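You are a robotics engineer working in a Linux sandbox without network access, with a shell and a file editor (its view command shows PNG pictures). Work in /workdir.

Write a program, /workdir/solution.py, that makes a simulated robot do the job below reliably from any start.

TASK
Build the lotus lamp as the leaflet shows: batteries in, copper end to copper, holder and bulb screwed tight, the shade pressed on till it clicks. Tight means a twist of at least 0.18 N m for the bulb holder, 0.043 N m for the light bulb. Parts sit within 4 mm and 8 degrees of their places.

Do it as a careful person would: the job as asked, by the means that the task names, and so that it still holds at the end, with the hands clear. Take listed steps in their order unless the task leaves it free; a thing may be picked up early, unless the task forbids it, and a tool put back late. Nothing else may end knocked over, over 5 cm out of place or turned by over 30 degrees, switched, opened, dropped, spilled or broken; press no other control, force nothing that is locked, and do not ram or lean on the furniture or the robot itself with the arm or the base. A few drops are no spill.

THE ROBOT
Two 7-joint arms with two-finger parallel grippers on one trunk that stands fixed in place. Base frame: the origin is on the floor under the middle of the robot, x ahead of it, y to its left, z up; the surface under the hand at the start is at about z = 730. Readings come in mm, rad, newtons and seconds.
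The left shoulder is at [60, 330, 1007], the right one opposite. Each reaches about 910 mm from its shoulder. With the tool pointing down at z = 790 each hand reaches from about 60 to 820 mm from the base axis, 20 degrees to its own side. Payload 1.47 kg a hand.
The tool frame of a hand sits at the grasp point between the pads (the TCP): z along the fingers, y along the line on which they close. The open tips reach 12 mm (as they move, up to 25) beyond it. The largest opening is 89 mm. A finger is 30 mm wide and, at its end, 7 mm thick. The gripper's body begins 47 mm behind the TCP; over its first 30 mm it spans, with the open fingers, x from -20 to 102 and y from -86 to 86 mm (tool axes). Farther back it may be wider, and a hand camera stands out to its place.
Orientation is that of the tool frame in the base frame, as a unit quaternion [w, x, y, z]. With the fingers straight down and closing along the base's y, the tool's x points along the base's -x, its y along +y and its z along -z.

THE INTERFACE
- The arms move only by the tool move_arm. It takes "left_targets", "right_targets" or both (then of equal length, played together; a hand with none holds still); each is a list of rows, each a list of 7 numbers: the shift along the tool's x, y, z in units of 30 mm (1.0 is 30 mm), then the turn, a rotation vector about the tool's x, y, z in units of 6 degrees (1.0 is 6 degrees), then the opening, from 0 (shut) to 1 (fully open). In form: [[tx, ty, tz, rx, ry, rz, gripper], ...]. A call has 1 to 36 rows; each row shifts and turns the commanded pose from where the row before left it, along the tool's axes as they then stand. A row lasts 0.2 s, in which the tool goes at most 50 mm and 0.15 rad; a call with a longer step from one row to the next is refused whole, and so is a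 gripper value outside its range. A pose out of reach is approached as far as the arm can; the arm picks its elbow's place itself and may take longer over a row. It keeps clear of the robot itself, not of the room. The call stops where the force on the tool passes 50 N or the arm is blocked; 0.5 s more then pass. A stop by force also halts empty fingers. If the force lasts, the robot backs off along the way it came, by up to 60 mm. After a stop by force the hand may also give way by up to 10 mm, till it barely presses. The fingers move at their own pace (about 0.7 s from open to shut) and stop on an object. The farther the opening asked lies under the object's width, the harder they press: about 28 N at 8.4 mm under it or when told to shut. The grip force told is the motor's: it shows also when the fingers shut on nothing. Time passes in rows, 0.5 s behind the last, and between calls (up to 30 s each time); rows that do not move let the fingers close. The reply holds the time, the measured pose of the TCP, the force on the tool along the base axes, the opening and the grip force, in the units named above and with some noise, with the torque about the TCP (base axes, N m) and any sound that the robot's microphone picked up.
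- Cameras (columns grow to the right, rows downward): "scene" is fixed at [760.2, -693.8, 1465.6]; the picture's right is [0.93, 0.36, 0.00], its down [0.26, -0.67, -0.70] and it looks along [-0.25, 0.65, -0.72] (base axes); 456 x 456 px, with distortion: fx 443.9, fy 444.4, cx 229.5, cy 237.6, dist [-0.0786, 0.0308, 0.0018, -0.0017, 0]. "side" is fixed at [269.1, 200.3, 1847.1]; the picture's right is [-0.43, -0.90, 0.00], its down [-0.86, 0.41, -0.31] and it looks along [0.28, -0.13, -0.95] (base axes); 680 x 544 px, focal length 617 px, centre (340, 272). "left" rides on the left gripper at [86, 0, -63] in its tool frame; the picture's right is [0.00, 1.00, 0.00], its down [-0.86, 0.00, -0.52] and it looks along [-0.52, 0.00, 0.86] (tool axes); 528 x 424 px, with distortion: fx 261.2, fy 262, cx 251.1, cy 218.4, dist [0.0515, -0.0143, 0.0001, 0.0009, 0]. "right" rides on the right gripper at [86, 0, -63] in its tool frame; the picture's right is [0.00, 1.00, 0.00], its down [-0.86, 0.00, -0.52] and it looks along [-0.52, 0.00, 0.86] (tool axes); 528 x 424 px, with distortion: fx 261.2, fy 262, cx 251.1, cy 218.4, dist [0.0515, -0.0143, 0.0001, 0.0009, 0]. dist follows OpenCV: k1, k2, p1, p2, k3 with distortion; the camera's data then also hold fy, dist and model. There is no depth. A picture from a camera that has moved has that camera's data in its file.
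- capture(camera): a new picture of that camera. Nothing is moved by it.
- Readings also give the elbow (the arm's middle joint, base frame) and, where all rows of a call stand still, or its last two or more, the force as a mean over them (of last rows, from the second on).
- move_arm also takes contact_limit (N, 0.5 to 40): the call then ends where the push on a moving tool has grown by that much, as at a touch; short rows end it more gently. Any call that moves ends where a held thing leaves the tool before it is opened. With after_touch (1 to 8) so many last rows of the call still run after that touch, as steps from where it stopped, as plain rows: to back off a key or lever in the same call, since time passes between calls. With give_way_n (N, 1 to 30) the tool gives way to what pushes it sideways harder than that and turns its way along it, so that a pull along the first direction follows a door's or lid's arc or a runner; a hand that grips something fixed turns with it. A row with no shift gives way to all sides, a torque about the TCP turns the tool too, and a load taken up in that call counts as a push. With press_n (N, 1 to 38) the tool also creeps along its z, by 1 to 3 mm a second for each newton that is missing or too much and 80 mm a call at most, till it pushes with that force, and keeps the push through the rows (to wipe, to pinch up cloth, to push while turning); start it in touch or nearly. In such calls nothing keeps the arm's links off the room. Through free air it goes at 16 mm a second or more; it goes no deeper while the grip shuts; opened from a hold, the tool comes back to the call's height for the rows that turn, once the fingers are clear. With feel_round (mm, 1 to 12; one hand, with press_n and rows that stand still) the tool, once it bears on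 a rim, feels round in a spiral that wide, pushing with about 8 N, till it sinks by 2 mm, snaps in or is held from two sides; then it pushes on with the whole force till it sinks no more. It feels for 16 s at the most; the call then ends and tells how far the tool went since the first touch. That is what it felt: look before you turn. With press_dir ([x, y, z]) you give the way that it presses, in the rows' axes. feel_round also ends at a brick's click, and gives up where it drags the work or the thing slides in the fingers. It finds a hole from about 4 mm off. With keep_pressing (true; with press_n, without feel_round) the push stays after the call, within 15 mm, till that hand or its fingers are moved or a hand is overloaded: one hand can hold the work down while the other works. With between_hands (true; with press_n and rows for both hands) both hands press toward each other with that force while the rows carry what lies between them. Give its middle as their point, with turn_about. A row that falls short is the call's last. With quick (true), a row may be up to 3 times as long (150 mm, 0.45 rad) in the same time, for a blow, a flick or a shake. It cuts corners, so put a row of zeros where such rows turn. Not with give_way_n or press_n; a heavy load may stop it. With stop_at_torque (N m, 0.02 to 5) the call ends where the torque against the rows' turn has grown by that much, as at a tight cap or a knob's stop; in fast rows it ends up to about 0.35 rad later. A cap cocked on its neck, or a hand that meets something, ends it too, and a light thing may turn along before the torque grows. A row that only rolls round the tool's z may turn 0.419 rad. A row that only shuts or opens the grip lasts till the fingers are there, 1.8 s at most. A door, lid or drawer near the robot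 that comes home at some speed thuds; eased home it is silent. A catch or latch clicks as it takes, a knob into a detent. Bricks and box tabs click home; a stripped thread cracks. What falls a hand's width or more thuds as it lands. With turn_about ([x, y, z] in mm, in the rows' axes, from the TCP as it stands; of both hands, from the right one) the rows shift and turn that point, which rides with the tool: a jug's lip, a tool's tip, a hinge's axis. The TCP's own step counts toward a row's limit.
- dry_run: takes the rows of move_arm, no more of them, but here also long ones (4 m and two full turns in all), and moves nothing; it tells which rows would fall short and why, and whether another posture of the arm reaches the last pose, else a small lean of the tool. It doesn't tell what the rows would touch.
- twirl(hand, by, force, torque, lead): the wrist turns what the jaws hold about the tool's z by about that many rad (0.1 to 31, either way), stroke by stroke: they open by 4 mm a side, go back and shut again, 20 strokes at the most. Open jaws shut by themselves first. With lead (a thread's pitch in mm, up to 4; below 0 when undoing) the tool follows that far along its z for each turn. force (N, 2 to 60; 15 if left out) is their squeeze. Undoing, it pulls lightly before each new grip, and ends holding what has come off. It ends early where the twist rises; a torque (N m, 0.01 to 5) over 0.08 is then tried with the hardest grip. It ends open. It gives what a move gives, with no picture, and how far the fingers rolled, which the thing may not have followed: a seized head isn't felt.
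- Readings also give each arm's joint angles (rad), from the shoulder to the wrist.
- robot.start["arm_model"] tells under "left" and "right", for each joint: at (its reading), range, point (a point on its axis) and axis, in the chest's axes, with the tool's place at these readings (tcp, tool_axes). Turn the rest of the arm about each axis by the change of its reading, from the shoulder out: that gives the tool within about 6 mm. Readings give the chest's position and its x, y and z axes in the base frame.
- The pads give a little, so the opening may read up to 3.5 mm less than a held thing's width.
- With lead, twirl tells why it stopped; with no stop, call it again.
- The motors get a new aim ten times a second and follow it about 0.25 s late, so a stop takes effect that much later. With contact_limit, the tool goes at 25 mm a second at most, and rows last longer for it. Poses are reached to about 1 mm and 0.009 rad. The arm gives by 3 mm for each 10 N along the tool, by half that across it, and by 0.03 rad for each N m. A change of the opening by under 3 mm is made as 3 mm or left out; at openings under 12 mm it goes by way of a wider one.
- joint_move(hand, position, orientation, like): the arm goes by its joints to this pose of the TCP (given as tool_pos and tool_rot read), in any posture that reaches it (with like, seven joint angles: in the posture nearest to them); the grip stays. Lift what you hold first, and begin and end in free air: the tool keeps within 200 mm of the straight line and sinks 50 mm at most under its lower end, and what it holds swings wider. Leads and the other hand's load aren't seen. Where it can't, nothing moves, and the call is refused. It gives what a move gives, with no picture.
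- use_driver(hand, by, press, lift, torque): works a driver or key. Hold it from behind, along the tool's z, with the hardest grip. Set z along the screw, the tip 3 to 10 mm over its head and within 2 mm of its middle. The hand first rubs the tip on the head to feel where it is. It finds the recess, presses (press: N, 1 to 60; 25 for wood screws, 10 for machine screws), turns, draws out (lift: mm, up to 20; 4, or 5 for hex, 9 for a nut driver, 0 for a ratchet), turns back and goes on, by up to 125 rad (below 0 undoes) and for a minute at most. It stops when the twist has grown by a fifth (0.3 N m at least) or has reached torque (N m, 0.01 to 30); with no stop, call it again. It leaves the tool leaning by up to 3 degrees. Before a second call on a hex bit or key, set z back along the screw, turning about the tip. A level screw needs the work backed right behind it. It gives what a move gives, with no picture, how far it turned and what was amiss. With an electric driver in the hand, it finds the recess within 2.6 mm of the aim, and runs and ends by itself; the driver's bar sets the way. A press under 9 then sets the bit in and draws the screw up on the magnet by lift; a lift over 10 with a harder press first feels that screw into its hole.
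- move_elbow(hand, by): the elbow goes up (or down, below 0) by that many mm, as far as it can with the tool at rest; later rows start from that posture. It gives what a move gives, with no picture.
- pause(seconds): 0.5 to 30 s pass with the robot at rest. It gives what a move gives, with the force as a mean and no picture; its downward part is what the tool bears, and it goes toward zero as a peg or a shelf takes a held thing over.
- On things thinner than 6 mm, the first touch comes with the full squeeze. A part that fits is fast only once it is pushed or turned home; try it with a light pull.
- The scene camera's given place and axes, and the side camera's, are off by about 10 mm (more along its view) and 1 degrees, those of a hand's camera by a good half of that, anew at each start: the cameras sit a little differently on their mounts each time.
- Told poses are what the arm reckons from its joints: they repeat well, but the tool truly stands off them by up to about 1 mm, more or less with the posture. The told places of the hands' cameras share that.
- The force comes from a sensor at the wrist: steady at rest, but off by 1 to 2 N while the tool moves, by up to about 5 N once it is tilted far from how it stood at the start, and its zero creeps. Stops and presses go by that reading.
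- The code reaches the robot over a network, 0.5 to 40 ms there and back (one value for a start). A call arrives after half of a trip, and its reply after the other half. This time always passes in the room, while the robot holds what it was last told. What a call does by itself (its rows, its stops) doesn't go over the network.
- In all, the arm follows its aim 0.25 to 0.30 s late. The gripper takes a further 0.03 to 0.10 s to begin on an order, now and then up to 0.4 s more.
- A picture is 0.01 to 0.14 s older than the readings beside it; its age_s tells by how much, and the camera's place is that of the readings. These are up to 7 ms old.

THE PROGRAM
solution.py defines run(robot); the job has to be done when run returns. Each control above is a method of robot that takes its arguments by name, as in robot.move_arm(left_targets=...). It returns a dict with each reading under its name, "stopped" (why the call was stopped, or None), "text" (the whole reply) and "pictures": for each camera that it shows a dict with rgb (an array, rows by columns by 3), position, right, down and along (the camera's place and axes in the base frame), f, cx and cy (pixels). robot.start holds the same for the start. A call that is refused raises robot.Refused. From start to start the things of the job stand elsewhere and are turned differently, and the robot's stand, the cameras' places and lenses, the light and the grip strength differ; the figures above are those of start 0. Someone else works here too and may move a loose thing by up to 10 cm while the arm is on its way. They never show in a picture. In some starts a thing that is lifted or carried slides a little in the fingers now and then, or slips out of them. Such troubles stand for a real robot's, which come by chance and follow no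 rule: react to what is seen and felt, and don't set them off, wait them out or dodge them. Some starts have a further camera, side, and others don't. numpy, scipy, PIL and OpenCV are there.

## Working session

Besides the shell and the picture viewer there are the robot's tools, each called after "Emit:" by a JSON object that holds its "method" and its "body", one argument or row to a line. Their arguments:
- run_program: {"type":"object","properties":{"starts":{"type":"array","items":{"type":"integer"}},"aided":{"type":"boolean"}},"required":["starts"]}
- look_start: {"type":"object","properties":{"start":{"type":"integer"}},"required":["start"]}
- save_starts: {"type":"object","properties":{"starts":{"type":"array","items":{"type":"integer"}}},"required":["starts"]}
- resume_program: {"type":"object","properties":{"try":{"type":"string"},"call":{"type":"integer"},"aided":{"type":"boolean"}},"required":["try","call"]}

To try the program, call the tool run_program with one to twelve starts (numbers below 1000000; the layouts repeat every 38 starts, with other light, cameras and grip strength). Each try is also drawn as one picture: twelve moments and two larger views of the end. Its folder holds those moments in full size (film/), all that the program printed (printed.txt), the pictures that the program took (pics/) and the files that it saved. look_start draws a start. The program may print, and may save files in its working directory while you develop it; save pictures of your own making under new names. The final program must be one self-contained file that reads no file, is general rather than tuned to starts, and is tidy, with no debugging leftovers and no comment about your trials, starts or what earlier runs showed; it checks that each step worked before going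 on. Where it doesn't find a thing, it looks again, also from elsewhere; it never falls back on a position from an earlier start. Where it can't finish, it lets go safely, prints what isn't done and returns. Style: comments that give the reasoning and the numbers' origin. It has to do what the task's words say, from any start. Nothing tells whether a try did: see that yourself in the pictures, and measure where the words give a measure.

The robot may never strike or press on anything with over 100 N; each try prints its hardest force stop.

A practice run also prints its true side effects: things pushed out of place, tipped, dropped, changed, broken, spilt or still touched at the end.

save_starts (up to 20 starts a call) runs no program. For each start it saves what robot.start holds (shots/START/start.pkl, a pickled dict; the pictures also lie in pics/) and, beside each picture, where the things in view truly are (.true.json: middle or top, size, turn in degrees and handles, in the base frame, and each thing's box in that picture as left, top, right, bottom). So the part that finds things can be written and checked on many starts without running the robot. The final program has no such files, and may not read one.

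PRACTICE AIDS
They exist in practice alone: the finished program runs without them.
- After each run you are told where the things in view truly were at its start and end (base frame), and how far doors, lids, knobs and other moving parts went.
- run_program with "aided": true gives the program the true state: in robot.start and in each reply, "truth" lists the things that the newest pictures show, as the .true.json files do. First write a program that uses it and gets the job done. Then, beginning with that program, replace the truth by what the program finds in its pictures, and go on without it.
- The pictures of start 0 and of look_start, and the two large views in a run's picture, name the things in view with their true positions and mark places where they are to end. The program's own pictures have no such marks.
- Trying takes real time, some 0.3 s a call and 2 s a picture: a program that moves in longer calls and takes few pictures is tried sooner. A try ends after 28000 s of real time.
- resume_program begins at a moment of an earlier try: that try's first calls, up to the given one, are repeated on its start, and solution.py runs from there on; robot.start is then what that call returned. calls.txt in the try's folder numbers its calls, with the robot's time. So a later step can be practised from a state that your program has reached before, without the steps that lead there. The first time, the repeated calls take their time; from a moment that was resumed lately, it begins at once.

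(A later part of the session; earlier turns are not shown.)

```bash
cd /workdir && cat src/f_map.py src/g_lamp.py src/h_plan.py
```

```text
# ---------------------------------------------------------------- finding the parts

CELL = 2.0


def likeness(tones, colour):
    """How near the tones are to a colour, 0 to 1. Shading shifts brightness, and glare pales strong colours."""
    spread = [0.12 if colour == WHITE else 0.4, 0.06 + 0.3 * abs(colour[1]), 0.06 + 0.3 * abs(colour[2])]
    off = (tones - np.float32(colour)) / np.float32(spread)
    if colour == WHITE:
        off[..., 0] = np.minimum(off[..., 0], 0)
    if colour == BLACK:
        off[..., 0] = np.maximum(off[..., 0], 0)
    return np.exp(-0.5 * (off ** 2).sum(-1))


def disc(radius):
    size = 2 * round(radius / CELL) + 1
    return cv2.getStructuringElement(cv2.MORPH_ELLIPSE, (size, size))


def patches(mask):
    """Outlines of the patches in a mask, largest first, without thin strands."""
    mask = cv2.morphologyEx(np.uint8(mask), cv2.MORPH_OPEN, disc(6))
    outlines = cv2.findContours(mask, cv2.RETR_EXTERNAL, cv2.CHAIN_APPROX_SIMPLE)[0]
    if not outlines:
        raise Trouble("the table and its boards are not to be seen")
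    return sorted(outlines, key=cv2.contourArea, reverse=True)


def best_fit(kind, guess, views, enough):
    """The best fit of a part near the guess, however it is tipped, and its agreement with the pictures."""
    shape, rot = kind.shape, guess[:3, :3]
    upright = turn(swing(rot[:, 2], UP)) @ rot
    starts = [rot, upright] + [upright @ turn(UP * kind.period * k / 3) for k in (1, 2) if 0 < kind.period < 90]
    starts += [turn(level(way) * tip) @ upright for tip in ((35, 90, 115, 65) if kind.rolls else (16,))
               for way in range(0, 360, 30 if tip >= 90 else 60)]
    centre, bottom = carry(guess, shape.middle), carry(guess, kind.cloud)[:, 2].min()
    best, score = guess, 0.0

    def attempt(frame):
        nonlocal best, score
        frame = fit(shape, frame, views, np.clip(kind.radius / 2, 5, 8))
        # A part sunk into the table would hide its ill-fitting end, so sinking counts against it.
        agreed = agreement(shape, frame, views) - 0.08 * max(0, TABLE - 3 - carry(frame, kind.cloud)[:, 2].min())
        if agreed > score:
            best, score = frame, agreed

    for count, start in enumerate(starts):
        if count < 2 or score < enough:
            frame = pose(centre, start) @ pose(-shape.middle)
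            attempt(shifted(frame, UP * (bottom - carry(frame, kind.cloud)[:, 2].min())))
    # A part that leans on a board's edge lies between those starts, so the best of them is rocked and pushed about.
    for _ in range(3):
        frame, before = best, score
        if kind.rolls:
            attempt(kind.reversed(frame))
        for way in range(0, 360, 60):
            if score < enough:
                attempt(frame @ pose(shape.middle, turn(level(way) * 22)) @ pose(-shape.middle))
                attempt(shifted(frame, level(way) * 9))
        if score < before + 0.03:
            break
    if kind is BATTERY:     # colour tells its ends apart more surely than edges do
        ends = carry(best, np.array([[UP * z * end for z in range(13, 21)] for end in (1, -1)]))
        warmth = sum(view.sample(view.tones, ends)[..., 2].sum(1) for view in views)
        best = best if warmth[0] > warmth[1] else kind.reversed(best)
    return best, score


class Map:
    """The table from above: the median of the pictures, laid on a plane half way up the low parts.

    Tall things (the stem, the hands) fall on different cells in each picture and drop out.
    """

    def __init__(self, views, leaflet):
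        self.views = views
        x, y = np.meshgrid(np.arange(180, 960, CELL), np.arange(-640, 820, CELL), indexing="ij")
        self.grid = np.dstack([x, y, np.full(x.shape, TABLE + 15)])
        layers = np.array([view.sample(view.tones, self.grid) for view in views])
        seen = np.array([view.shows(self.grid) & (unit(view.eye - self.grid)[..., 2] > 0.65) for view in views])
        covered = seen.any(0)

        # The grey table is the bright ground with the least colour; it is each picture's white balance.
        rough = self.median(layers, seen)
        bright = covered & (rough[..., 0] > np.median(rough[covered, 0]) - 0.15)
        tint = np.linalg.norm(rough[..., 1:], axis=2)
        grey = bright & (tint < np.percentile(tint[bright], 40))
        for layer, cells in zip(layers, seen):
            layer -= np.median(layer[cells & grey] if (cells & grey).sum() > 200 else rough[grey], axis=0)
        self.tones = self.median(layers, seen)

        self.bare, wood = (likeness(self.tones, colour) > 0.5 for colour in (GREY, WOOD))
        self.table = cv2.fillConvexPoly(np.zeros(x.shape, np.uint8), cv2.convexHull(patches(self.bare)[0]), 1) > 0
        self.boards = np.any([self.board(patch) for patch in patches(wood & self.table)[:2]], axis=0)
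        # White parts are hardly brighter than the table, so its uneven lighting is taken out.
        ground = np.float32((self.bare | wood) & self.table)
        light = cv2.GaussianBlur(ground * (self.tones[..., 0] - np.float32(WOOD[0]) * wood), (0, 0), 12)
        self.tones[..., 0] -= light / (cv2.GaussianBlur(ground, (0, 0), 12) + 0.02)

        # The leaflet's drawings look like parts, so the ground at and behind it is not searched.
        behind = np.zeros(covered.shape, np.uint8)
        behind[self.cells(leaflet)] = 1
        behind = cv2.dilate(np.maximum.accumulate(behind, axis=0), disc(60)) > 0
        self.free = (cv2.dilate(np.uint8(self.table), disc(10)) > 0) & ~behind & (x < 880)

    @staticmethod
    def median(layers, seen):
        ranked = np.sort(np.where(seen[..., None], layers, np.float32(9)), axis=0)
        count = seen.sum(0)[None, ..., None]
        low, high = (np.take_along_axis(ranked, np.maximum(k, 0), 0)[0] for k in ((count - 1) // 2, count // 2))
        return np.where(count[0] > 0, (low + high) / 2, np.float32(-0.5))

    def board(self, patch):
        """The cells of the board that shows as this patch, and 2 mm round it. Its sides are fitted one by one."""
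        ends = self.grid[0, 0, :2] + CELL * cv2.boxPoints(cv2.minAreaRect(patch))[:, ::-1]
        ends = np.c_[ends, np.full(4, BOARD)]
        inside = True
        for side in zip(ends, np.roll(ends, 1, axis=0)):
            views = [view for view in self.views if unit(view.eye - np.mean(side, axis=0))[2] > 0.65]
            frame = fit(Lines(np.array([side]), 5.0), pose(), views, 14, (20, 20, 0.01, 0.01, 0.01, 5))
            a, b = carry(frame, np.array(side))
            inward = unit(np.cross(UP, b - a))
            inside &= (self.grid - a) @ inward * np.sign((ends.mean(0) - a) @ inward) > -2
        return inside

    def cells(self, points):
        index = np.round((points[..., :2] - self.grid[0, 0, :2]) / CELL).astype(int)
        return tuple(np.moveaxis(np.clip(index, 0, np.array(self.grid.shape[:2]) - 1), -1, 0))

    def ground(self, points):
        return np.where(self.boards[self.cells(points)], BOARD, TABLE)

    def footprint(self, points, margin=0):
        mask = np.zeros(self.free.shape, np.uint8)
        mask[self.cells(points)] = 1
        return cv2.dilate(cv2.morphologyEx(mask, cv2.MORPH_CLOSE, disc(4)), disc(margin)) > 0

    def matches(self, kind):
        """For each cell, how well the part's colours match there, and the best way for it to lie."""
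        ways = [turn(UP * yaw) for yaw in np.arange(0, kind.period or 1, 10)]
        if kind.rolls:
            ways += [turn(level(way) * 90) for way in range(0, 360, 15 if kind.height > 20 else 60)]
        colours = [likeness(self.tones, colour) * self.free for colour, _, _ in kind.paints]
        half = int(np.linalg.norm(kind.cloud - kind.shape.middle, axis=1).max() / CELL) + 7
        scores = []
        for way in ways:
            cells = np.round((kind.cloud - kind.shape.middle) @ way.T / CELL).astype(int)[:, :2] + half
            score = 0
            for colour, (paint, low, high) in zip(colours, kind.paints):
                inside = np.zeros((2 * half + 1,) * 2, np.uint8)
                inside[tuple(cells[(kind.cloud[:, 2] >= low) & (kind.cloud[:, 2] <= high)].T)] = 1
                inside = cv2.morphologyEx(inside, cv2.MORPH_CLOSE, disc(2))
                halo = np.float32(cv2.dilate(inside, disc(10)) - cv2.dilate(inside, disc(2)))
                score += cv2.filter2D(colour, -1, np.float32(inside / inside.sum() - halo / halo.sum()))
            scores.append(score / len(colours))
        best = np.max(scores, axis=0)
        if kind in (SMALL, SPACER):     # white hardly shows on the table, but the hub's dark hole does
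            brightness = self.tones[..., 0].copy()
            ring = cv2.circle(np.zeros((7, 7), np.uint8), (3, 3), 3, 1)
            best = np.maximum(best, 0) / 2 + np.clip(cv2.erode(brightness, ring) - brightness, 0, 0.5)
        return best, np.array(ways)[np.argmax(scores, axis=0)]

    def find(self, kind, count, refuted=()):
        """The likeliest parts of the kind. Colour proposes places; the edges in the pictures decide.

        refuted are places where a close look has not borne one out. The ground under a part is not searched again.
        """
        score, ways = self.matches(kind)
        score *= self.free
        found = []
        for _ in range(count + 6):
            cell = np.unravel_index(np.argmax(score), score.shape)
            place, colour = self.grid[cell], float(score[cell])
            if colour < 0.08 or sum(merit > colour + 0.7 for merit, _ in found) >= count:
                break
            score[np.linalg.norm(self.grid - place, axis=2) < 18] = 0
            guess = shifted(pose(rot=ways[cell]) @ pose(-kind.shape.middle), place)
            guess[2, 3] += self.ground(place) - carry(guess, kind.cloud)[:, 2].min()
            views = sorted((view for view in self.views if view.shows(place)),
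                           key=lambda view: np.linalg.norm(view.eye - place))
            frame, agreed = best_fit(kind, guess, views[:5], 0.72)
            thing = Thing(kind, frame)
            if abs(thing.cloud[:, 2].min() - TABLE - 3) < 10 and np.linalg.norm((thing.centre - place)[:2]) < 14:
                doubts = sum(np.linalg.norm(spot - thing.centre) < 12 for spot in refuted)
                found.append((agreed + colour - 0.4 * doubts, thing))
                thing.why = (round(colour, 2), round(float(agreed), 2))  # DBG
        things = []
        for _, thing in sorted(found, key=lambda entry: -entry[0]):
            if len(things) < count and self.free[self.cells(thing.centre)]:
                things.append(thing)
                self.free &= ~self.footprint(thing.cloud, 3)
        return things

    def distances(self, mask):
        """For each cell, how far it is to the nearest cell of the mask."""
        return CELL * cv2.distanceTransform(np.uint8(~mask), cv2.DIST_L2, cv2.DIST_MASK_PRECISE)


def leaflet_marks(marks):
    """Of the marks in the room, those in a dense patch above the parts' height."""
    marks = marks[(marks[:, 2] > TABLE + 60) & (marks[:, 2] < TABLE + 300)]
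    places = np.unique(np.round(marks / 10), axis=0) * 10
    return places[(np.linalg.norm(places[:, None] - places, axis=2) < 45).sum(1) > 5]



# ---------------------------------------------------------------- the lamp

SURE = 0.56     # the lamp's agreement is above this where it stands, and near 0.2 elsewhere


class Lamp:
    """The foot and its stem, with the parts put on so far. It is fitted to pictures like one shape."""

    middle = np.zeros(3)

    def __init__(self, frame):
        self.frame, self.parts = frame, []      # the parts' frames count from the foot's
        self.body, self.girth = np.zeros((0, 3)), np.zeros(320)
        self.add(FOOT, pose())
        self.add(STEM, pose())

    def add(self, kind, frame):
        self.parts.append(Thing(kind, frame))
        self.body = np.vstack([self.body, self.parts[-1].cloud])
        if kind is not BATTERY:
            radius, height = kind.shape.profile.T
            self.girth = np.maximum(self.girth, np.interp(np.arange(320) - frame[2, 3], height, radius, 0, 0))

    def count(self, kind):
        return sum(part.kind is kind for part in self.parts)

    @property
    def cloud(self):
        return carry(self.frame, self.body)

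    @property
    def top(self):
        return self.body[:, 2].max()

    def edges(self, eye):
        """As for a shape, without the edges inside another part or behind one."""
        found = [(part.frame, *part.kind.shape.edges(carry(inverse(part.frame), eye))) for part in self.parts]
        points = np.vstack([carry(frame, points) for frame, points, _ in found])
        normals = np.vstack([normals @ frame[:3, :3].T for frame, _, normals in found])
        sight = points[:, None] + unit(eye - points)[:, None] * np.array([[2, 6, 12, 20]]).T
        girth = self.girth[np.clip(np.round(sight[..., 2]).astype(int), 0, len(self.girth) - 1)]
        seen = (np.hypot(sight[..., 0], sight[..., 1]) > girth - 1).all(1)

        # A depth map with cells of 0.014 rad, in which the body's points leave few holes.
        rays = (np.vstack([self.body, points]) - eye) @ turn(swing(UP, unit(UP * 120 - eye)))
        depth = np.linalg.norm(rays, axis=1)
        cell = np.round((rays[:, :2] / depth[:, None] + 1) / 0.014) @ [150, 1]
        nearest = np.full(150 * 150, np.inf)
        np.minimum.at(nearest, cell.astype(int), depth)
        seen &= (depth < nearest[cell.astype(int)] + 30)[len(self.body):]
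        return points[seen], normals[seen]

    def match(self, guess, views, reach=3.0, slack=(30, 30, 0.03, 0.03, 0.03, 5)):
        frame = fit(self, guess, views, reach, slack)
        return agreement(self, frame, views), frame

    def locate(self, views, least=0.0):
        """Corrects the frame from the pictures, if it is off by more than least, and tells by how much."""
        score, frame = self.match(self.frame, views)
        say("    lamp", round(score, 2), frame[:3, 3], round(bearing(frame[:3, 0]), 1), (frame - self.frame)[:2, 3])  # DBG
        if score < SURE:
            found = self.search(views)
            say("    SEARCHED", round(found[0], 2), found[1][:3, 3], round(bearing(found[1][:3, 0]), 1), found[1][:3, 2])  # DBG
            if found[0] > score + 0.05:
                score, frame = found
        if score < 0.35:
            raise Trouble("the lamp is not where it stood")
        moved = np.linalg.norm(carry(frame, self.body[::50]) - carry(self.frame, self.body[::50]), axis=1).mean()
        if moved > least:
            self.frame = frame
        return moved

    def search(self, views):
        """Tries every turn; failing that, every place within the 100 mm that a thing may be moved, nearest first."""
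        def best(guesses, enough, *how):
            result = (0.0, self.frame)
            for guess in guesses:
                score, frame = self.match(guess, views, *how)
                if score > result[0] + 0.02:
                    result = (score, frame)
                if score > enough:
                    break
            return result

        turns = [pose(rot=turn(UP * yaw)) for yaw in sorted(range(-90, 90, 9), key=abs)]
        score, frame = best([self.frame @ change for change in turns], 1.0)
        if score < SURE:
            steps = sorted(itertools.product(range(-108, 109, 18), repeat=2), key=np.linalg.norm)
            places = [shifted(self.frame, [x, y, 0]) for x, y in steps if np.hypot(x, y) < 115]
            frame = best(places, SURE, 14.0, (30, 30, 0.1, 0.03, 0.03, 0.1))[1]
            frame = best([frame @ change for change in turns], 1.0)[1]
        # It may now stand on a board or across a board's edge, which tips it by 3 degrees.
        score, frame = self.match(frame, views, 6.0, (30, 30, 4, 1, 1, 5))
        if frame[2, 3] > TABLE + 3.5 or frame[2, 2] < np.cos(np.radians(1.5)):
            return score, frame
        return self.match(pose([*frame[:2, 3], TABLE], turn(UP * bearing(frame[:3, 0]))), views)

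    def copper_end(self, side, views):
        """Toward which end of the foot's x, 1 or -1, the cradle on that side of the stem has its copper plate."""
        warmth = {}
        for end in (1, -1):
            plate = np.array([[(end * x, side * CRADLE + y, z) for y in range(-6, 7, 2)]
                              for x, z in ((25.8, 19), (25.8, 23), (27, 26.5), (28.5, 26.5))])
            tones = np.vstack([view.sample(view.tones, carry(self.frame, plate)) for view in views])
            warmth[end] = np.percentile(tones[..., 1] + tones[..., 2], 85)
        say("    copper", side, warmth)  # DBG
        return max(warmth, key=warmth.get)


# ---------------------------------------------------------------- planning

def box_distance(hand, boxes, points):
    """How far the points keep from the boxes of a hand at this pose, 40 at most; below 0 if one is inside."""
    local = (points - hand[:3, 3]) @ hand[:3, :3]
    local = local[((local > boxes[:, 0].min(0) - 40) & (local < boxes[:, 1].max(0) + 40)).all(1), None]
    return np.maximum(boxes[:, 0] - local, local - boxes[:, 1]).max(2).min(initial=40)


class Room:
    """What an arm has to keep clear of: the ground, and points on everything that stands on it."""

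    def __init__(self, ground, clouds):
        self.ground, self.points = ground, np.vstack(clouds)
        self.tall = self.points[self.points[:, 2] > TABLE + 100][::3]

    def headroom(self, hand, boxes):
        points = carry(hand, np.vstack([corners(box) for box in boxes]))
        return (points[:, 2] - self.ground(points)).min()

    def clearance(self, arm, hand, boxes):
        forearm = np.linalg.norm(self.tall[:, None] - arm.forearm(hand), axis=2).min(initial=100) - 60
        return min(box_distance(hand, boxes, self.points), forearm)

    def routes(self, arm, goal, boxes, laden):
        """Ways for the hand to get to the goal, the clearest and shortest first. A load is best carried low."""
        start, routes = arm.command, [[goal]]
        way = (goal - start)[:3, 3]
        if laden and way[2] > 60:
            routes += [[shifted(goal, -way * [short, short, 1]), goal] for short in (0, 0.3, 0.6)]
        for height in (860, 940, 1010, 1070, 1120):
            if height > min(start[2, 3], goal[2, 3]):
                up, over = (arm.drawn_in(shifted(end, UP * max(0, height - end[2, 3]))) for end in (start, goal))
                heading = arm.heading(start[:3, 3] + goal[:3, 3] - arm.shoulder)
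                near = pose([*(arm.shoulder + 400 * level(heading))[:2], height], tool(heading))
                routes += [[up, goal], [over, goal], [up, over, goal], [up, near, over, goal]]

        def cost(route):
            total = 0
            for hand in arm.path(route, 30):
                space = min(self.clearance(arm, hand, boxes), self.headroom(hand, boxes))
                total += 1 + max(0, 35 - space) ** 2 / 25 + 200 * (space < 3) + min(arm.strain(hand) / 5, 30)
                total += laden * max(0, hand[2, 3] - start[2, 3]) / 40
            return total

        return sorted(routes, key=cost)

    def viewpoints(self, arm, point, distance, screen):
        """Two poses from which the camera sees the point, past the screen's points, about 50 degrees apart; or None."""
        sight = turn([0, 8 - CAMERA_TILT, 0]) @ UP      # 8 degrees off the camera's axis, away from the fingers
        boxes = gripper_boxes(FULL_GAP)
        for back, sides, aside, lean in itertools.product((0, 40, 90), ((-25, 25), (-42, 2), (-2, 42)),
                                                          (0, 35, -35, 70, -70, 105, -105), (15, 35, -5, 55, -25)):
            yaw = arm.heading(point) + aside
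            rots = [turn(level(yaw) * side) @ tool(yaw, lean) for side in sides]
            hands = [pose(point - rot @ (CAMERA + (distance + back) * sight), rot) for rot in rots]
            if all(arm.strain(hand) < 6 and self.clearance(arm, hand, boxes) > 20 and self.headroom(hand, boxes) > 20
                   and (np.linalg.norm(np.cross(screen - point, hand[:3, :3] @ sight), axis=1) > 22).all()
                   for hand in hands):
                return hands
        return None

    def grasps(self, arm, thing, fall=0, missed=()):
        """Ways to take the thing, best first, each as (cost, pose of the hand, width gripped).

        fall is the cost of a grasp with which the hand cannot follow the part down the stem;
        missed are the orientations of grasps that have failed on this thing.
        """
        kind, found = thing.kind, []
        for cost, rot, lean, frame in self.approaches(arm, thing, fall, missed):
            # The costs found below only add, so later approaches cannot beat what is there.
            while found and found[0][0] <= cost:
                yield found.pop(0)
            options = [option for grip in kind.grips for beside in (0, -5, 5, -10, 10, -13, 13)
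                       for option in self.settle(arm, Thing(kind, frame), rot, lean, grip, beside)]
            found += [(cost + more, hand, width) for more, hand, width in sorted(options, key=lambda o: o[0])[:2]]
            found.sort(key=lambda option: option[0])
        yield from found

    @staticmethod
    def approaches(arm, thing, fall, missed):
        """Tool orientations whose pads lie nearly along the thing's axis, with a cost for each, cheapest first."""
        kind, found = thing.kind, []
        # The stem passes behind the hand from a lean of -40 degrees on, and in front of the camera from 60 on.
        leans = [(lean, abs(lean) / 3 + fall) for lean in range(-30, 51, 10)] + [(-40, 12), (-45, 14), (60, 16)]
        if kind.rolls or kind is STEM:
            leans += [(lean, 6 + abs(lean - 90) / 3) for lean in range(75, 121, 15)]
        if kind is BATTERY:     # leaning along it lets the hand pass the stem
            leans = [(90 + lean, abs(lean - 42) / 3) for lean in range(24, 61, 6)]
        # A leaf is taken across its blades or, less surely, with a corner of each finger in their hollow.
        sides = [side + by for side in range(0, 360, 90) for by in (0, 7, -7)] if kind is LEAF else range(0, 360, 10)
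        frames = [thing.frame]
        if kind in (BATTERY, SLEEVE, SPACER):       # either end may point to the camera's side
            frames.append(kind.reversed(thing.frame))
        for frame, side, (lean, cost), twist in itertools.product(frames, sides, leans, (0, 6, -6, 12, -12)):
            rot = frame[:3, :3] @ turn(level(side) * twist) @ tool(side, lean)
            slant = np.degrees(np.arccos(np.clip(-rot[2, 2], -1, 1)))
            if slant < 66 and (twist == 0 or lean < 55):
                hand = pose(carry(frame, UP * kind.grips[0][1]) - 22 * rot[:, 2], rot)
                cost += arm.strain(hand) + abs(twist) + slant / 8 + abs(arm.roll(hand)) / 40
                cost += 25 * along_blades(thing, rot) + 40 * sum(np.trace(rot.T @ old) > 2.8 for old in missed)
                found.append((cost, rot, lean, frame))
        return sorted((entry for entry in found if np.isfinite(entry[0])), key=lambda entry: entry[0])[:400]

    def settle(self, arm, thing, rot, lean, grip, beside):
        """Sinks the fingers over the thing as deep as they can go; gives that grasp, if it holds."""
        width, low, high = grip
        low = 6 if along_blades(thing, rot) else low        # the height of the blades' roots
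        shut, narrow, spread = (gripper_boxes(width + more) for more in (1, 4, 9))
        tip, axis = fingertip(width), thing.frame[:3, 2]
        line = carry(thing.frame, np.arange(low, high)[:, None] * UP)
        hand = pose(line.mean(0) - rot @ [beside, 0, tip - 12], rot)
        back = (1.2 - self.headroom(hand, shut[[0, 3]])) / -rot[2, 2]
        if lean < 70:
            tips = carry(inverse(thing.frame) @ hand, np.vstack([corners(shut[0]), corners(shut[3])]))
            back = max(back, (low - tips[:, 2].min()) / -(rot[:, 2] @ axis))
        for more in (0, 1.5, 3, 4.5):
            raised = hand @ pose([0, 0, -max(back, 0) - more])
            x, _, z = carry(inverse(raised), line).T
            held = np.flatnonzero((abs(x) < 14) & (z < tip - (2.5 if abs(lean - 90) < 20 else 0.5)))
            if len(held) < 3:
                return
            own = min(box_distance(raised, boxes, thing.cloud) for boxes in (shut, narrow))
            space = min(self.clearance(arm, raised @ pose([0, 0, -up]), spread) for up in (0, 25))
            if own > -1.6 and space > -3 and self.headroom(raised, spread[6:]) > 8:
                cost = 2.5 * max(0, 8 - len(held)) + abs(x[held].mean()) / 4 + abs(held.mean() - len(line) / 2) / 4
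                yield cost + max(0, 8 - space) ** 2 / 2 + 8 * max(0, -own), raised, width
                return


def along_blades(thing, rot):
    return thing.kind is LEAF and abs(rot[:, 1] @ thing.frame[:3, 0]) > 0.5


def upright_in(hand, thing):
    """The thing's frame; of a part with two like ends, the one whose z points up the tool or to the camera's side."""
    if thing.kind in (SLEEVE, SPACER) and thing.frame[:3, 2] @ (hand[:3, 0] - hand[:3, 2]) < 0:
        return thing.kind.reversed(thing.frame)
    return thing.frame
```

```bash
cd /workdir && cat src/i_bench.py
```

```text
# ---------------------------------------------------------------- looking, fetching and putting down

# Big and strongly coloured parts are sought first, so that their ground is ruled out for the plain ones.
SUPPLY = {COVER: 1, LARGE: 1, MEDIUM: 1, LEAF: 2, CALYX: 1, SHADE: 1, BATTERY: 2, HOLDER: 1, CROWN: 1,
          SLEEVE: 3, SMALL: 1, BULB: 1, SPACER: 2, STAND: 1}

# Where a hand's camera goes to see its half of the table: x, distance from the middle, yaw and lean.
# The wide spread of yaws is what tells how the camera sits on the hand.
LOOKOUTS = [(540, 430, -45, 15), (540, 240, 30, 15), (600, 200, -10, 52), (530, 30, 45, 25),
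            (720, 40, 10, 38), (720, 240, -25, 31), (680, 260, 0, 0), (700, 450, 25, 31)]


class Bench:
    """What is known of the table, and the two arms at it: one works, the other watches the lamp."""

    def __init__(self, robot):
        self.arms = [Arm(robot, "left"), Arm(robot, "right")]
        self.lamp = self.leaflet = self.map = None
        self.loose, self.refuted = [], []
        self.missed = []                                # failed tries at the next part: its place, the tool's axes
        self.worker, self.skew = None, np.zeros(3)      # skew: how far the watcher sees the lamp off the worker's view
        self.held = None                                # the arm and its part, with the part's frame in the tool's
        self.origin = None                              # that part as it lay
        self.placed = None                              # a part let go but not yet checked, with its seat on the lamp

    def other(self, arm):
        return self.arms[1 - self.arms.index(arm)]

    def holds(self, arm):
        return self.held is not None and self.held[0] is arm

    def nearest(self, point):
        return min(self.arms, key=lambda arm: arm.distance(point))

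    def ground(self, points):
        on_foot = np.linalg.norm(points[..., :2] - self.lamp.frame[:2, 3], axis=-1) < FOOT.radius + 1
        return np.where(on_foot, self.lamp.frame[2, 3] + FOOT.height, self.map.ground(points))

    def room(self, arm, without=None, lamp=None):
        # The leaflet's marks don't reach to its edges, so they are spread by 45 mm in its plane.
        leaflet = [self.leaflet + [0.5 * z, y, z] for y in (-45, 0, 45) for z in (-45, 0, 45)]
        clouds = [thing.cloud for thing in self.loose if thing is not without]
        clouds += [self.other(arm).cloud(), self.lamp.cloud if lamp is None else lamp]
        return Room(self.ground, clouds + leaflet)

    def survey(self):
        """Looks over the whole table from above the lamp's height and finds the lamp and the loose parts."""
        self.worker, views, marks = None, [], []
        for arm in self.arms:
            arm.rest()
        for arm in self.arms:
            taken = []
            for x, y, yaw, lean in LOOKOUTS:
                eye = np.array([x, 85 + y * arm.sign, 0.0])
                rot = tool(arm.heading(eye) + yaw * arm.sign, lean)
                arm.move(pose([*(eye - rot @ CAMERA)[:2], TABLE + 325], rot), gap=FULL_GAP)
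                taken.append(arm.look())
            arm.rest()
            if self.leaflet is None:
                arm.mount, seen = calibrate(taken)
                marks.append(seen)
                say("  mount", arm.mount)  # DBG
            for view in taken:
                view.correct(arm.mount)
            views += taken
        if self.leaflet is None:
            self.leaflet = leaflet_marks(np.vstack(marks))
        lamp = self.lamp or self.find_lamp(views)
        lamp.locate(sorted(views, key=lambda view: np.linalg.norm(view.eye - lamp.frame[:3, 3]))[:4])
        self.lamp = lamp
        for view in views:
            view.hide(lamp.cloud[lamp.body[:, 2] > 40])
        self.map = Map(views, self.leaflet)
        self.map.free &= ~self.map.footprint(lamp.cloud[lamp.body[:, 2] < 40], 2)
        used = [part.kind for part in lamp.parts + [self.placed] if part]
        self.loose = [thing for kind, count in SUPPLY.items() if count > used.count(kind)
                      for thing in self.map.find(kind, count - used.count(kind), self.refuted)]
        for thing in self.loose: say("  ", thing.kind.name, thing.centre, thing.frame[:3, 2], thing.why)  # DBG

    def find_lamp(self, views):
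        for foot in Map(views, self.leaflet).find(FOOT, 1):
            lamp = Lamp(pose([*foot.centre[:2], TABLE]))
            lamp.frame = lamp.search(sorted(views, key=lambda view: np.linalg.norm(view.eye - foot.centre))[:4])[1]
            return lamp
        raise Trouble("the lamp's foot is not to be seen")

    def travel(self, arm, goal, gap=None, then=()):
        """Takes the hand to the goal by a clear way, after which it can also reach the poses in then."""
        boxes = gripper_boxes(max(arm.gap, gap or 0))
        if self.holds(arm):
            cloud = self.held[1].cloud
            boxes = np.concatenate([boxes, [[cloud.min(0), cloud.max(0)]]])
        for attempt in range(3):
            for route in self.room(arm).routes(arm, goal, boxes, self.holds(arm))[:4]:
                if arm.can_reach(*route, *then):
                    return arm.move(*route, gap=gap)
            say("    NO ROUTE", arm.side, goal[:3, 3], arm.joints)  # DBG
            # The elbow may have wandered into a corner of its range, or the other arm may be in the way.
            if attempt == 0:
                arm.rest()
            elif not self.holds(self.other(arm)):
                self.other(arm).rest(28)
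        raise Trouble(f"the {arm.side} hand cannot get there")

    def make_way(self, arm, point):
        """Takes the other arm away if it is low or near the point, unless it has to watch the lamp there."""
        other = self.other(arm)
        if np.linalg.norm((other.pose - self.post(other))[:3, 3]) < 25 and self.lamp.count(BATTERY) == 2 \
                and (point[1] - self.lamp.frame[1, 3]) * other.sign < 20:
            return
        if other.pose[2, 3] < TABLE + 320 or np.linalg.norm(other.pose[:2, 3] - point[:2]) < 290:
            other.rest(28 * (other.distance(point) < 450))

    def look_at(self, arm, point, distance):
        self.make_way(arm, point)
        # The lamp must not hide the point, unless it is a point of the lamp.
        beside = np.linalg.norm(point[:2] - self.lamp.frame[:2, 3]) > FOOT.radius
        screen = self.lamp.cloud[beside & (self.lamp.body[:, 2] > 45)]
        hands = self.room(arm).viewpoints(arm, point, distance, screen)
        if hands is None:
            raise Trouble(f"the {arm.side} hand finds no place to look from")
        views = []
        for hand in sorted(hands, key=lambda hand: np.linalg.norm(hand[:3, 3] - arm.pose[:3, 3])):
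            self.travel(arm, hand, FULL_GAP)
            views.append(arm.look())
        return views

    def measure_lamp(self, arm):
        """Finds the lamp with this arm's own camera, whose errors its later moves share."""
        views = self.look_at(arm, carry(self.lamp.frame, UP * 0.65 * self.lamp.top), 190 + 0.35 * self.lamp.top)
        if self.lamp.locate(views) > 25:
            return self.measure_lamp(arm)
        return views

    def post(self, arm):
        """Where an arm stands to watch the lamp: clear of the other hand, with the foot and the top in its picture."""
        return pose(self.lamp.frame[:3, 3] + [0, 215 * arm.sign, 330], tool(90 * arm.sign, -20))

    def take_over(self, arm):
        """Makes this arm the one that works at the lamp, and the other its watcher."""
        if self.worker is not arm:
            self.worker, self.skew = None, np.zeros(3)
            self.to_post(self.other(arm))
            self.measure_lamp(arm)
            self.worker = arm
            seen = self.lamp.match(self.lamp.frame, [self.watch()], 5.0, (30, 30, 2, 0.03, 0.03, 5))[1]
            self.skew = (seen - self.lamp.frame)[:3, 3]
            say("    skew", self.skew)  # DBG
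            if np.linalg.norm(self.skew) > 8:
                raise Trouble("the two cameras disagree on where the lamp stands")

    def to_post(self, arm):
        if np.linalg.norm((arm.pose - self.post(arm))[:3, 3]) > 25:
            self.travel(arm, self.post(arm), FULL_GAP)

    def watch(self):
        """The watcher's picture, without what the working hand covers."""
        self.to_post(self.other(self.worker))
        view = self.other(self.worker).look()
        view.eye = view.eye - self.skew
        view.hide_hand(self.worker.pose, self.worker.gap)
        return view

    def inspect(self, arm, thing):
        """Corrects the thing's frame from two close pictures."""
        kind, views = thing.kind, self.look_at(arm, thing.centre, 165 + thing.kind.radius / 2)
        frame, score = best_fit(kind, thing.frame, views, 0.78)
        say("    inspect", round(score, 2), carry(frame, kind.shape.middle), frame[:3, 2], carry(frame, kind.shape.middle) - thing.centre)  # DBG
        draw(kind.shape, frame, views, "inspect " + kind.name)  # DBG
        if score < 0.5:
            self.refuted.append(thing.centre)
            raise Trouble(f"the {kind.name} is not where it was seen")
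        thing.frame = frame

    def misses(self, thing):
        return [rot for place, rot in self.missed if np.linalg.norm(place - thing.centre) < 25]

    def plan_grasp(self, arm, thing, suits, fall=0):
        """The best grasp that suits what is to be done with the part, as (cost, hand, width), or None."""
        for grasp in itertools.islice(self.room(arm, thing).grasps(arm, thing, fall, self.misses(thing)), 80):
            if suits(arm, inverse(grasp[1]) @ upright_in(grasp[1], thing)):
                return grasp
        return None

    def fetch(self, kind, suits, fall=0):
        """Takes up a part of the kind, in a way for which suits(arm, the part's frame in the tool's) holds."""
        things, stand = [thing for thing in self.loose if thing.kind is kind], self.lamp.frame[:3, 3]
        if not things:
            raise Trouble(f"no {kind.name} is to be seen")
        # Of like parts the one nearest to the lamp goes first, before leaves and petals spread toward it.
        thing = min(things, key=lambda thing: (len(self.misses(thing)), np.linalg.norm(thing.centre - stand)))
        watched = kind is not BATTERY
        arm = self.nearest(thing.centre if watched else stand)
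        self.missed.append((thing.centre, np.eye(3)))       # it counts as missed till it is in the fingers
        if watched:
            self.take_over(arm)
        self.inspect(arm, thing)
        grasp = self.plan_grasp(arm, thing, suits, fall)
        if grasp is None or grasp[0] > 30:
            second = self.plan_grasp(self.other(arm), thing, suits, fall)
            say("    other arm", grasp and grasp[0], second and second[0])  # DBG
            if second and (grasp is None or second[0] + 12 < grasp[0]):
                arm = self.other(arm)
                if watched:
                    self.take_over(arm)
                self.inspect(arm, thing)
                grasp = self.plan_grasp(arm, thing, suits, fall)
        if grasp is None:
            raise Trouble(f"there is no way to grip the {kind.name}")
        say("    cost", round(grasp[0], 1))  # DBG
        self.grip(arm, thing, *grasp[1:])
        self.loose.remove(thing)
        arm.move(arm.drawn_in(shifted(arm.command, UP * 25)), step=15)
        arm.move(arm.drawn_in(shifted(arm.command, UP * 45)))
        return arm

    def grip(self, arm, thing, hand, width):
        kind = thing.kind
        thing.frame = upright_in(hand, thing)
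        grip = inverse(thing.frame) @ hand
        say("    grasp", arm.side, hand[:3, 3], hand[:3, 2], round(arm.roll(hand)), "in part", grip[:3, 3], grip[:3, 2])  # DBG
        self.travel(arm, hand @ pose([0, 0, -45]), width + 9, [hand])
        # Someone may have moved it meanwhile, so it is looked at once more from right above.
        last = arm.look()
        # That picture also shares the arm's error at the grasp. It tells little along its line of sight.
        before, axes = thing.centre, turn(swing(UP, unit(last.eye - thing.centre)))
        thing.frame = fit(kind.shape, thing.frame, [last], 3.0, (2, 2, 0.3, 0.7, 0.7, 0.7), axes)
        score = agreement(kind.shape, thing.frame, [last])
        say("    last look", round(score, 2), thing.centre - before)  # DBG
        draw(kind.shape, thing.frame, [last], "last")  # DBG
        if score < 0.3:
            raise Trouble(f"the {kind.name} has moved")
        hand = shifted(hand, thing.centre - before)
        self.missed.append((thing.centre, hand[:3, :3]))
        arm.move(hand @ pose([0, 0, -20]))
        if arm.touch(hand, 4):
            say("    touched", round((inverse(arm.pose) @ hand)[2, 3], 1))  # DBG
            # Between petals the fingers go deeper once they have been narrowed.
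            arm.fingers(width + 3.5)
            arm.touch(hand, 4, 1.5)
            say("    then", round((inverse(arm.pose) @ hand)[2, 3], 1), arm.force)  # DBG
            if (inverse(arm.pose) @ hand)[2, 3] > 5:
                raise Trouble(f"the fingers met something beside the {kind.name}")
        arm.fingers(0)
        say("    gap", arm.gap, arm.squeeze, arm.force)  # DBG
        if not -4 < arm.gap - width < 3:
            raise Trouble(f"the fingers did not close on the {kind.name}")
        # The pads centre the part and turn its axis along them.
        frame = inverse(arm.pose) @ thing.frame
        axis, middle = frame[:3, 2], carry(frame, UP * np.mean(kind.grips[0][1:]))
        frame = pose(middle * [1, 0, 1], turn(swing(axis, unit(axis * [1, 0, 1])))) @ shifted(frame, -middle)
        self.held, self.origin = (arm, Thing(kind, frame)), thing

    def check_grip(self, views, least=0.0):
        """Measures how the part sits in the fingers, since it may have slid; a slide under least mm is ignored."""
        arm, part = self.held
        guess, closing = arm.pose @ part.frame, arm.pose[:3, 1]
        across = unit(np.cross(closing, guess[:3, 2]))
        axes = np.c_[across, closing, np.cross(across, closing)]
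        pivot, frame, score = carry(guess, UP * np.mean(part.kind.grips[0][1:])), guess, -1.0
        # Between the pads it can only slide, and turn about the line on which they close.
        for by in (0, 9, -9, 18, -18, 30, -30):
            start = pose(pivot, turn(closing * by)) @ shifted(guess, -pivot)
            found = fit(part.kind.shape, start, views, 4.0, (3, 0.5, 3, 1.5, 8, 8), axes)
            agreed = agreement(part.kind.shape, found, views)
            if agreed > score + 0.07:
                frame, score = found, agreed
            if score > 0.6:
                break
        say("    in hand", round(score, 2), (carry(frame, part.kind.shape.middle) - carry(guess, part.kind.shape.middle)) @ axes, turn_vector(frame[:3, :3] @ guess[:3, :3].T) @ axes, arm.gap)  # DBG
        draw(part.kind.shape, frame, views, "in hand")  # DBG
        if arm.gap < 5 or score < 0.25:
            raise Trouble(f"the {part.kind.name} is not in the fingers as it was taken")
        if np.linalg.norm(Thing(part.kind, frame).cloud - self.carried().cloud, axis=1).max() > least:
            say("    ACCEPTED")  # DBG
            part.frame = inverse(arm.pose) @ frame

    def carried(self):
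        arm, part = self.held
        return Thing(part.kind, arm.pose @ part.frame)

    def let_go(self, arm, room=8):
        arm.fingers(min(arm.gap + room, FULL_GAP))
        self.held = None

    def rise(self, arm):
        """Lifts the hand clear; near the lamp straight up, till the fingers and their load are above it."""
        lowest = min(arm.pose[2, 3] - 25, self.carried().cloud[:, 2].min() if self.held else np.inf)
        near = np.linalg.norm((arm.pose - self.lamp.frame)[:2, 3]) < 110
        lift = (self.lamp.frame[2, 3] + self.lamp.top + 12 if near else TABLE + 70) - lowest
        if lift > 0:
            goal = shifted(arm.command, UP * lift)
            arm.move(goal if near and arm.stretch(goal) < 640 else arm.drawn_in(goal), step=25)

    def put_back(self):
        """Sets the part in the fingers down where it came from."""
        arm, part = self.held
        arm.fingers(0)
        if arm.gap > 5:
            self.rise(arm)
            hand = self.origin.frame @ inverse(part.frame)
            self.travel(arm, arm.drawn_in(shifted(hand, UP * 70)), then=[hand])
            arm.move(shifted(hand, UP * 15))
            arm.touch(shifted(hand, -UP), 4)
        self.let_go(arm)

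    def clear_hands(self):
        """Brings both hands to rest, empty, from wherever a step has left them."""
        if self.held:
            try:
                self.put_back()
            except Trouble as trouble:
                print(f"Setting a part down: {trouble}.")
                arm = self.held[0]
                arm.touch(shifted(arm.command, UP * (TABLE - self.carried().cloud[:, 2].min())), 4)
                self.let_go(arm)
        for arm in sorted(self.arms, key=lambda arm: -arm.pose[2, 3]):
            if arm.squeeze > 5:
                self.let_go(arm)
            if self.lamp:
                self.rise(arm)
            arm.rest()
```

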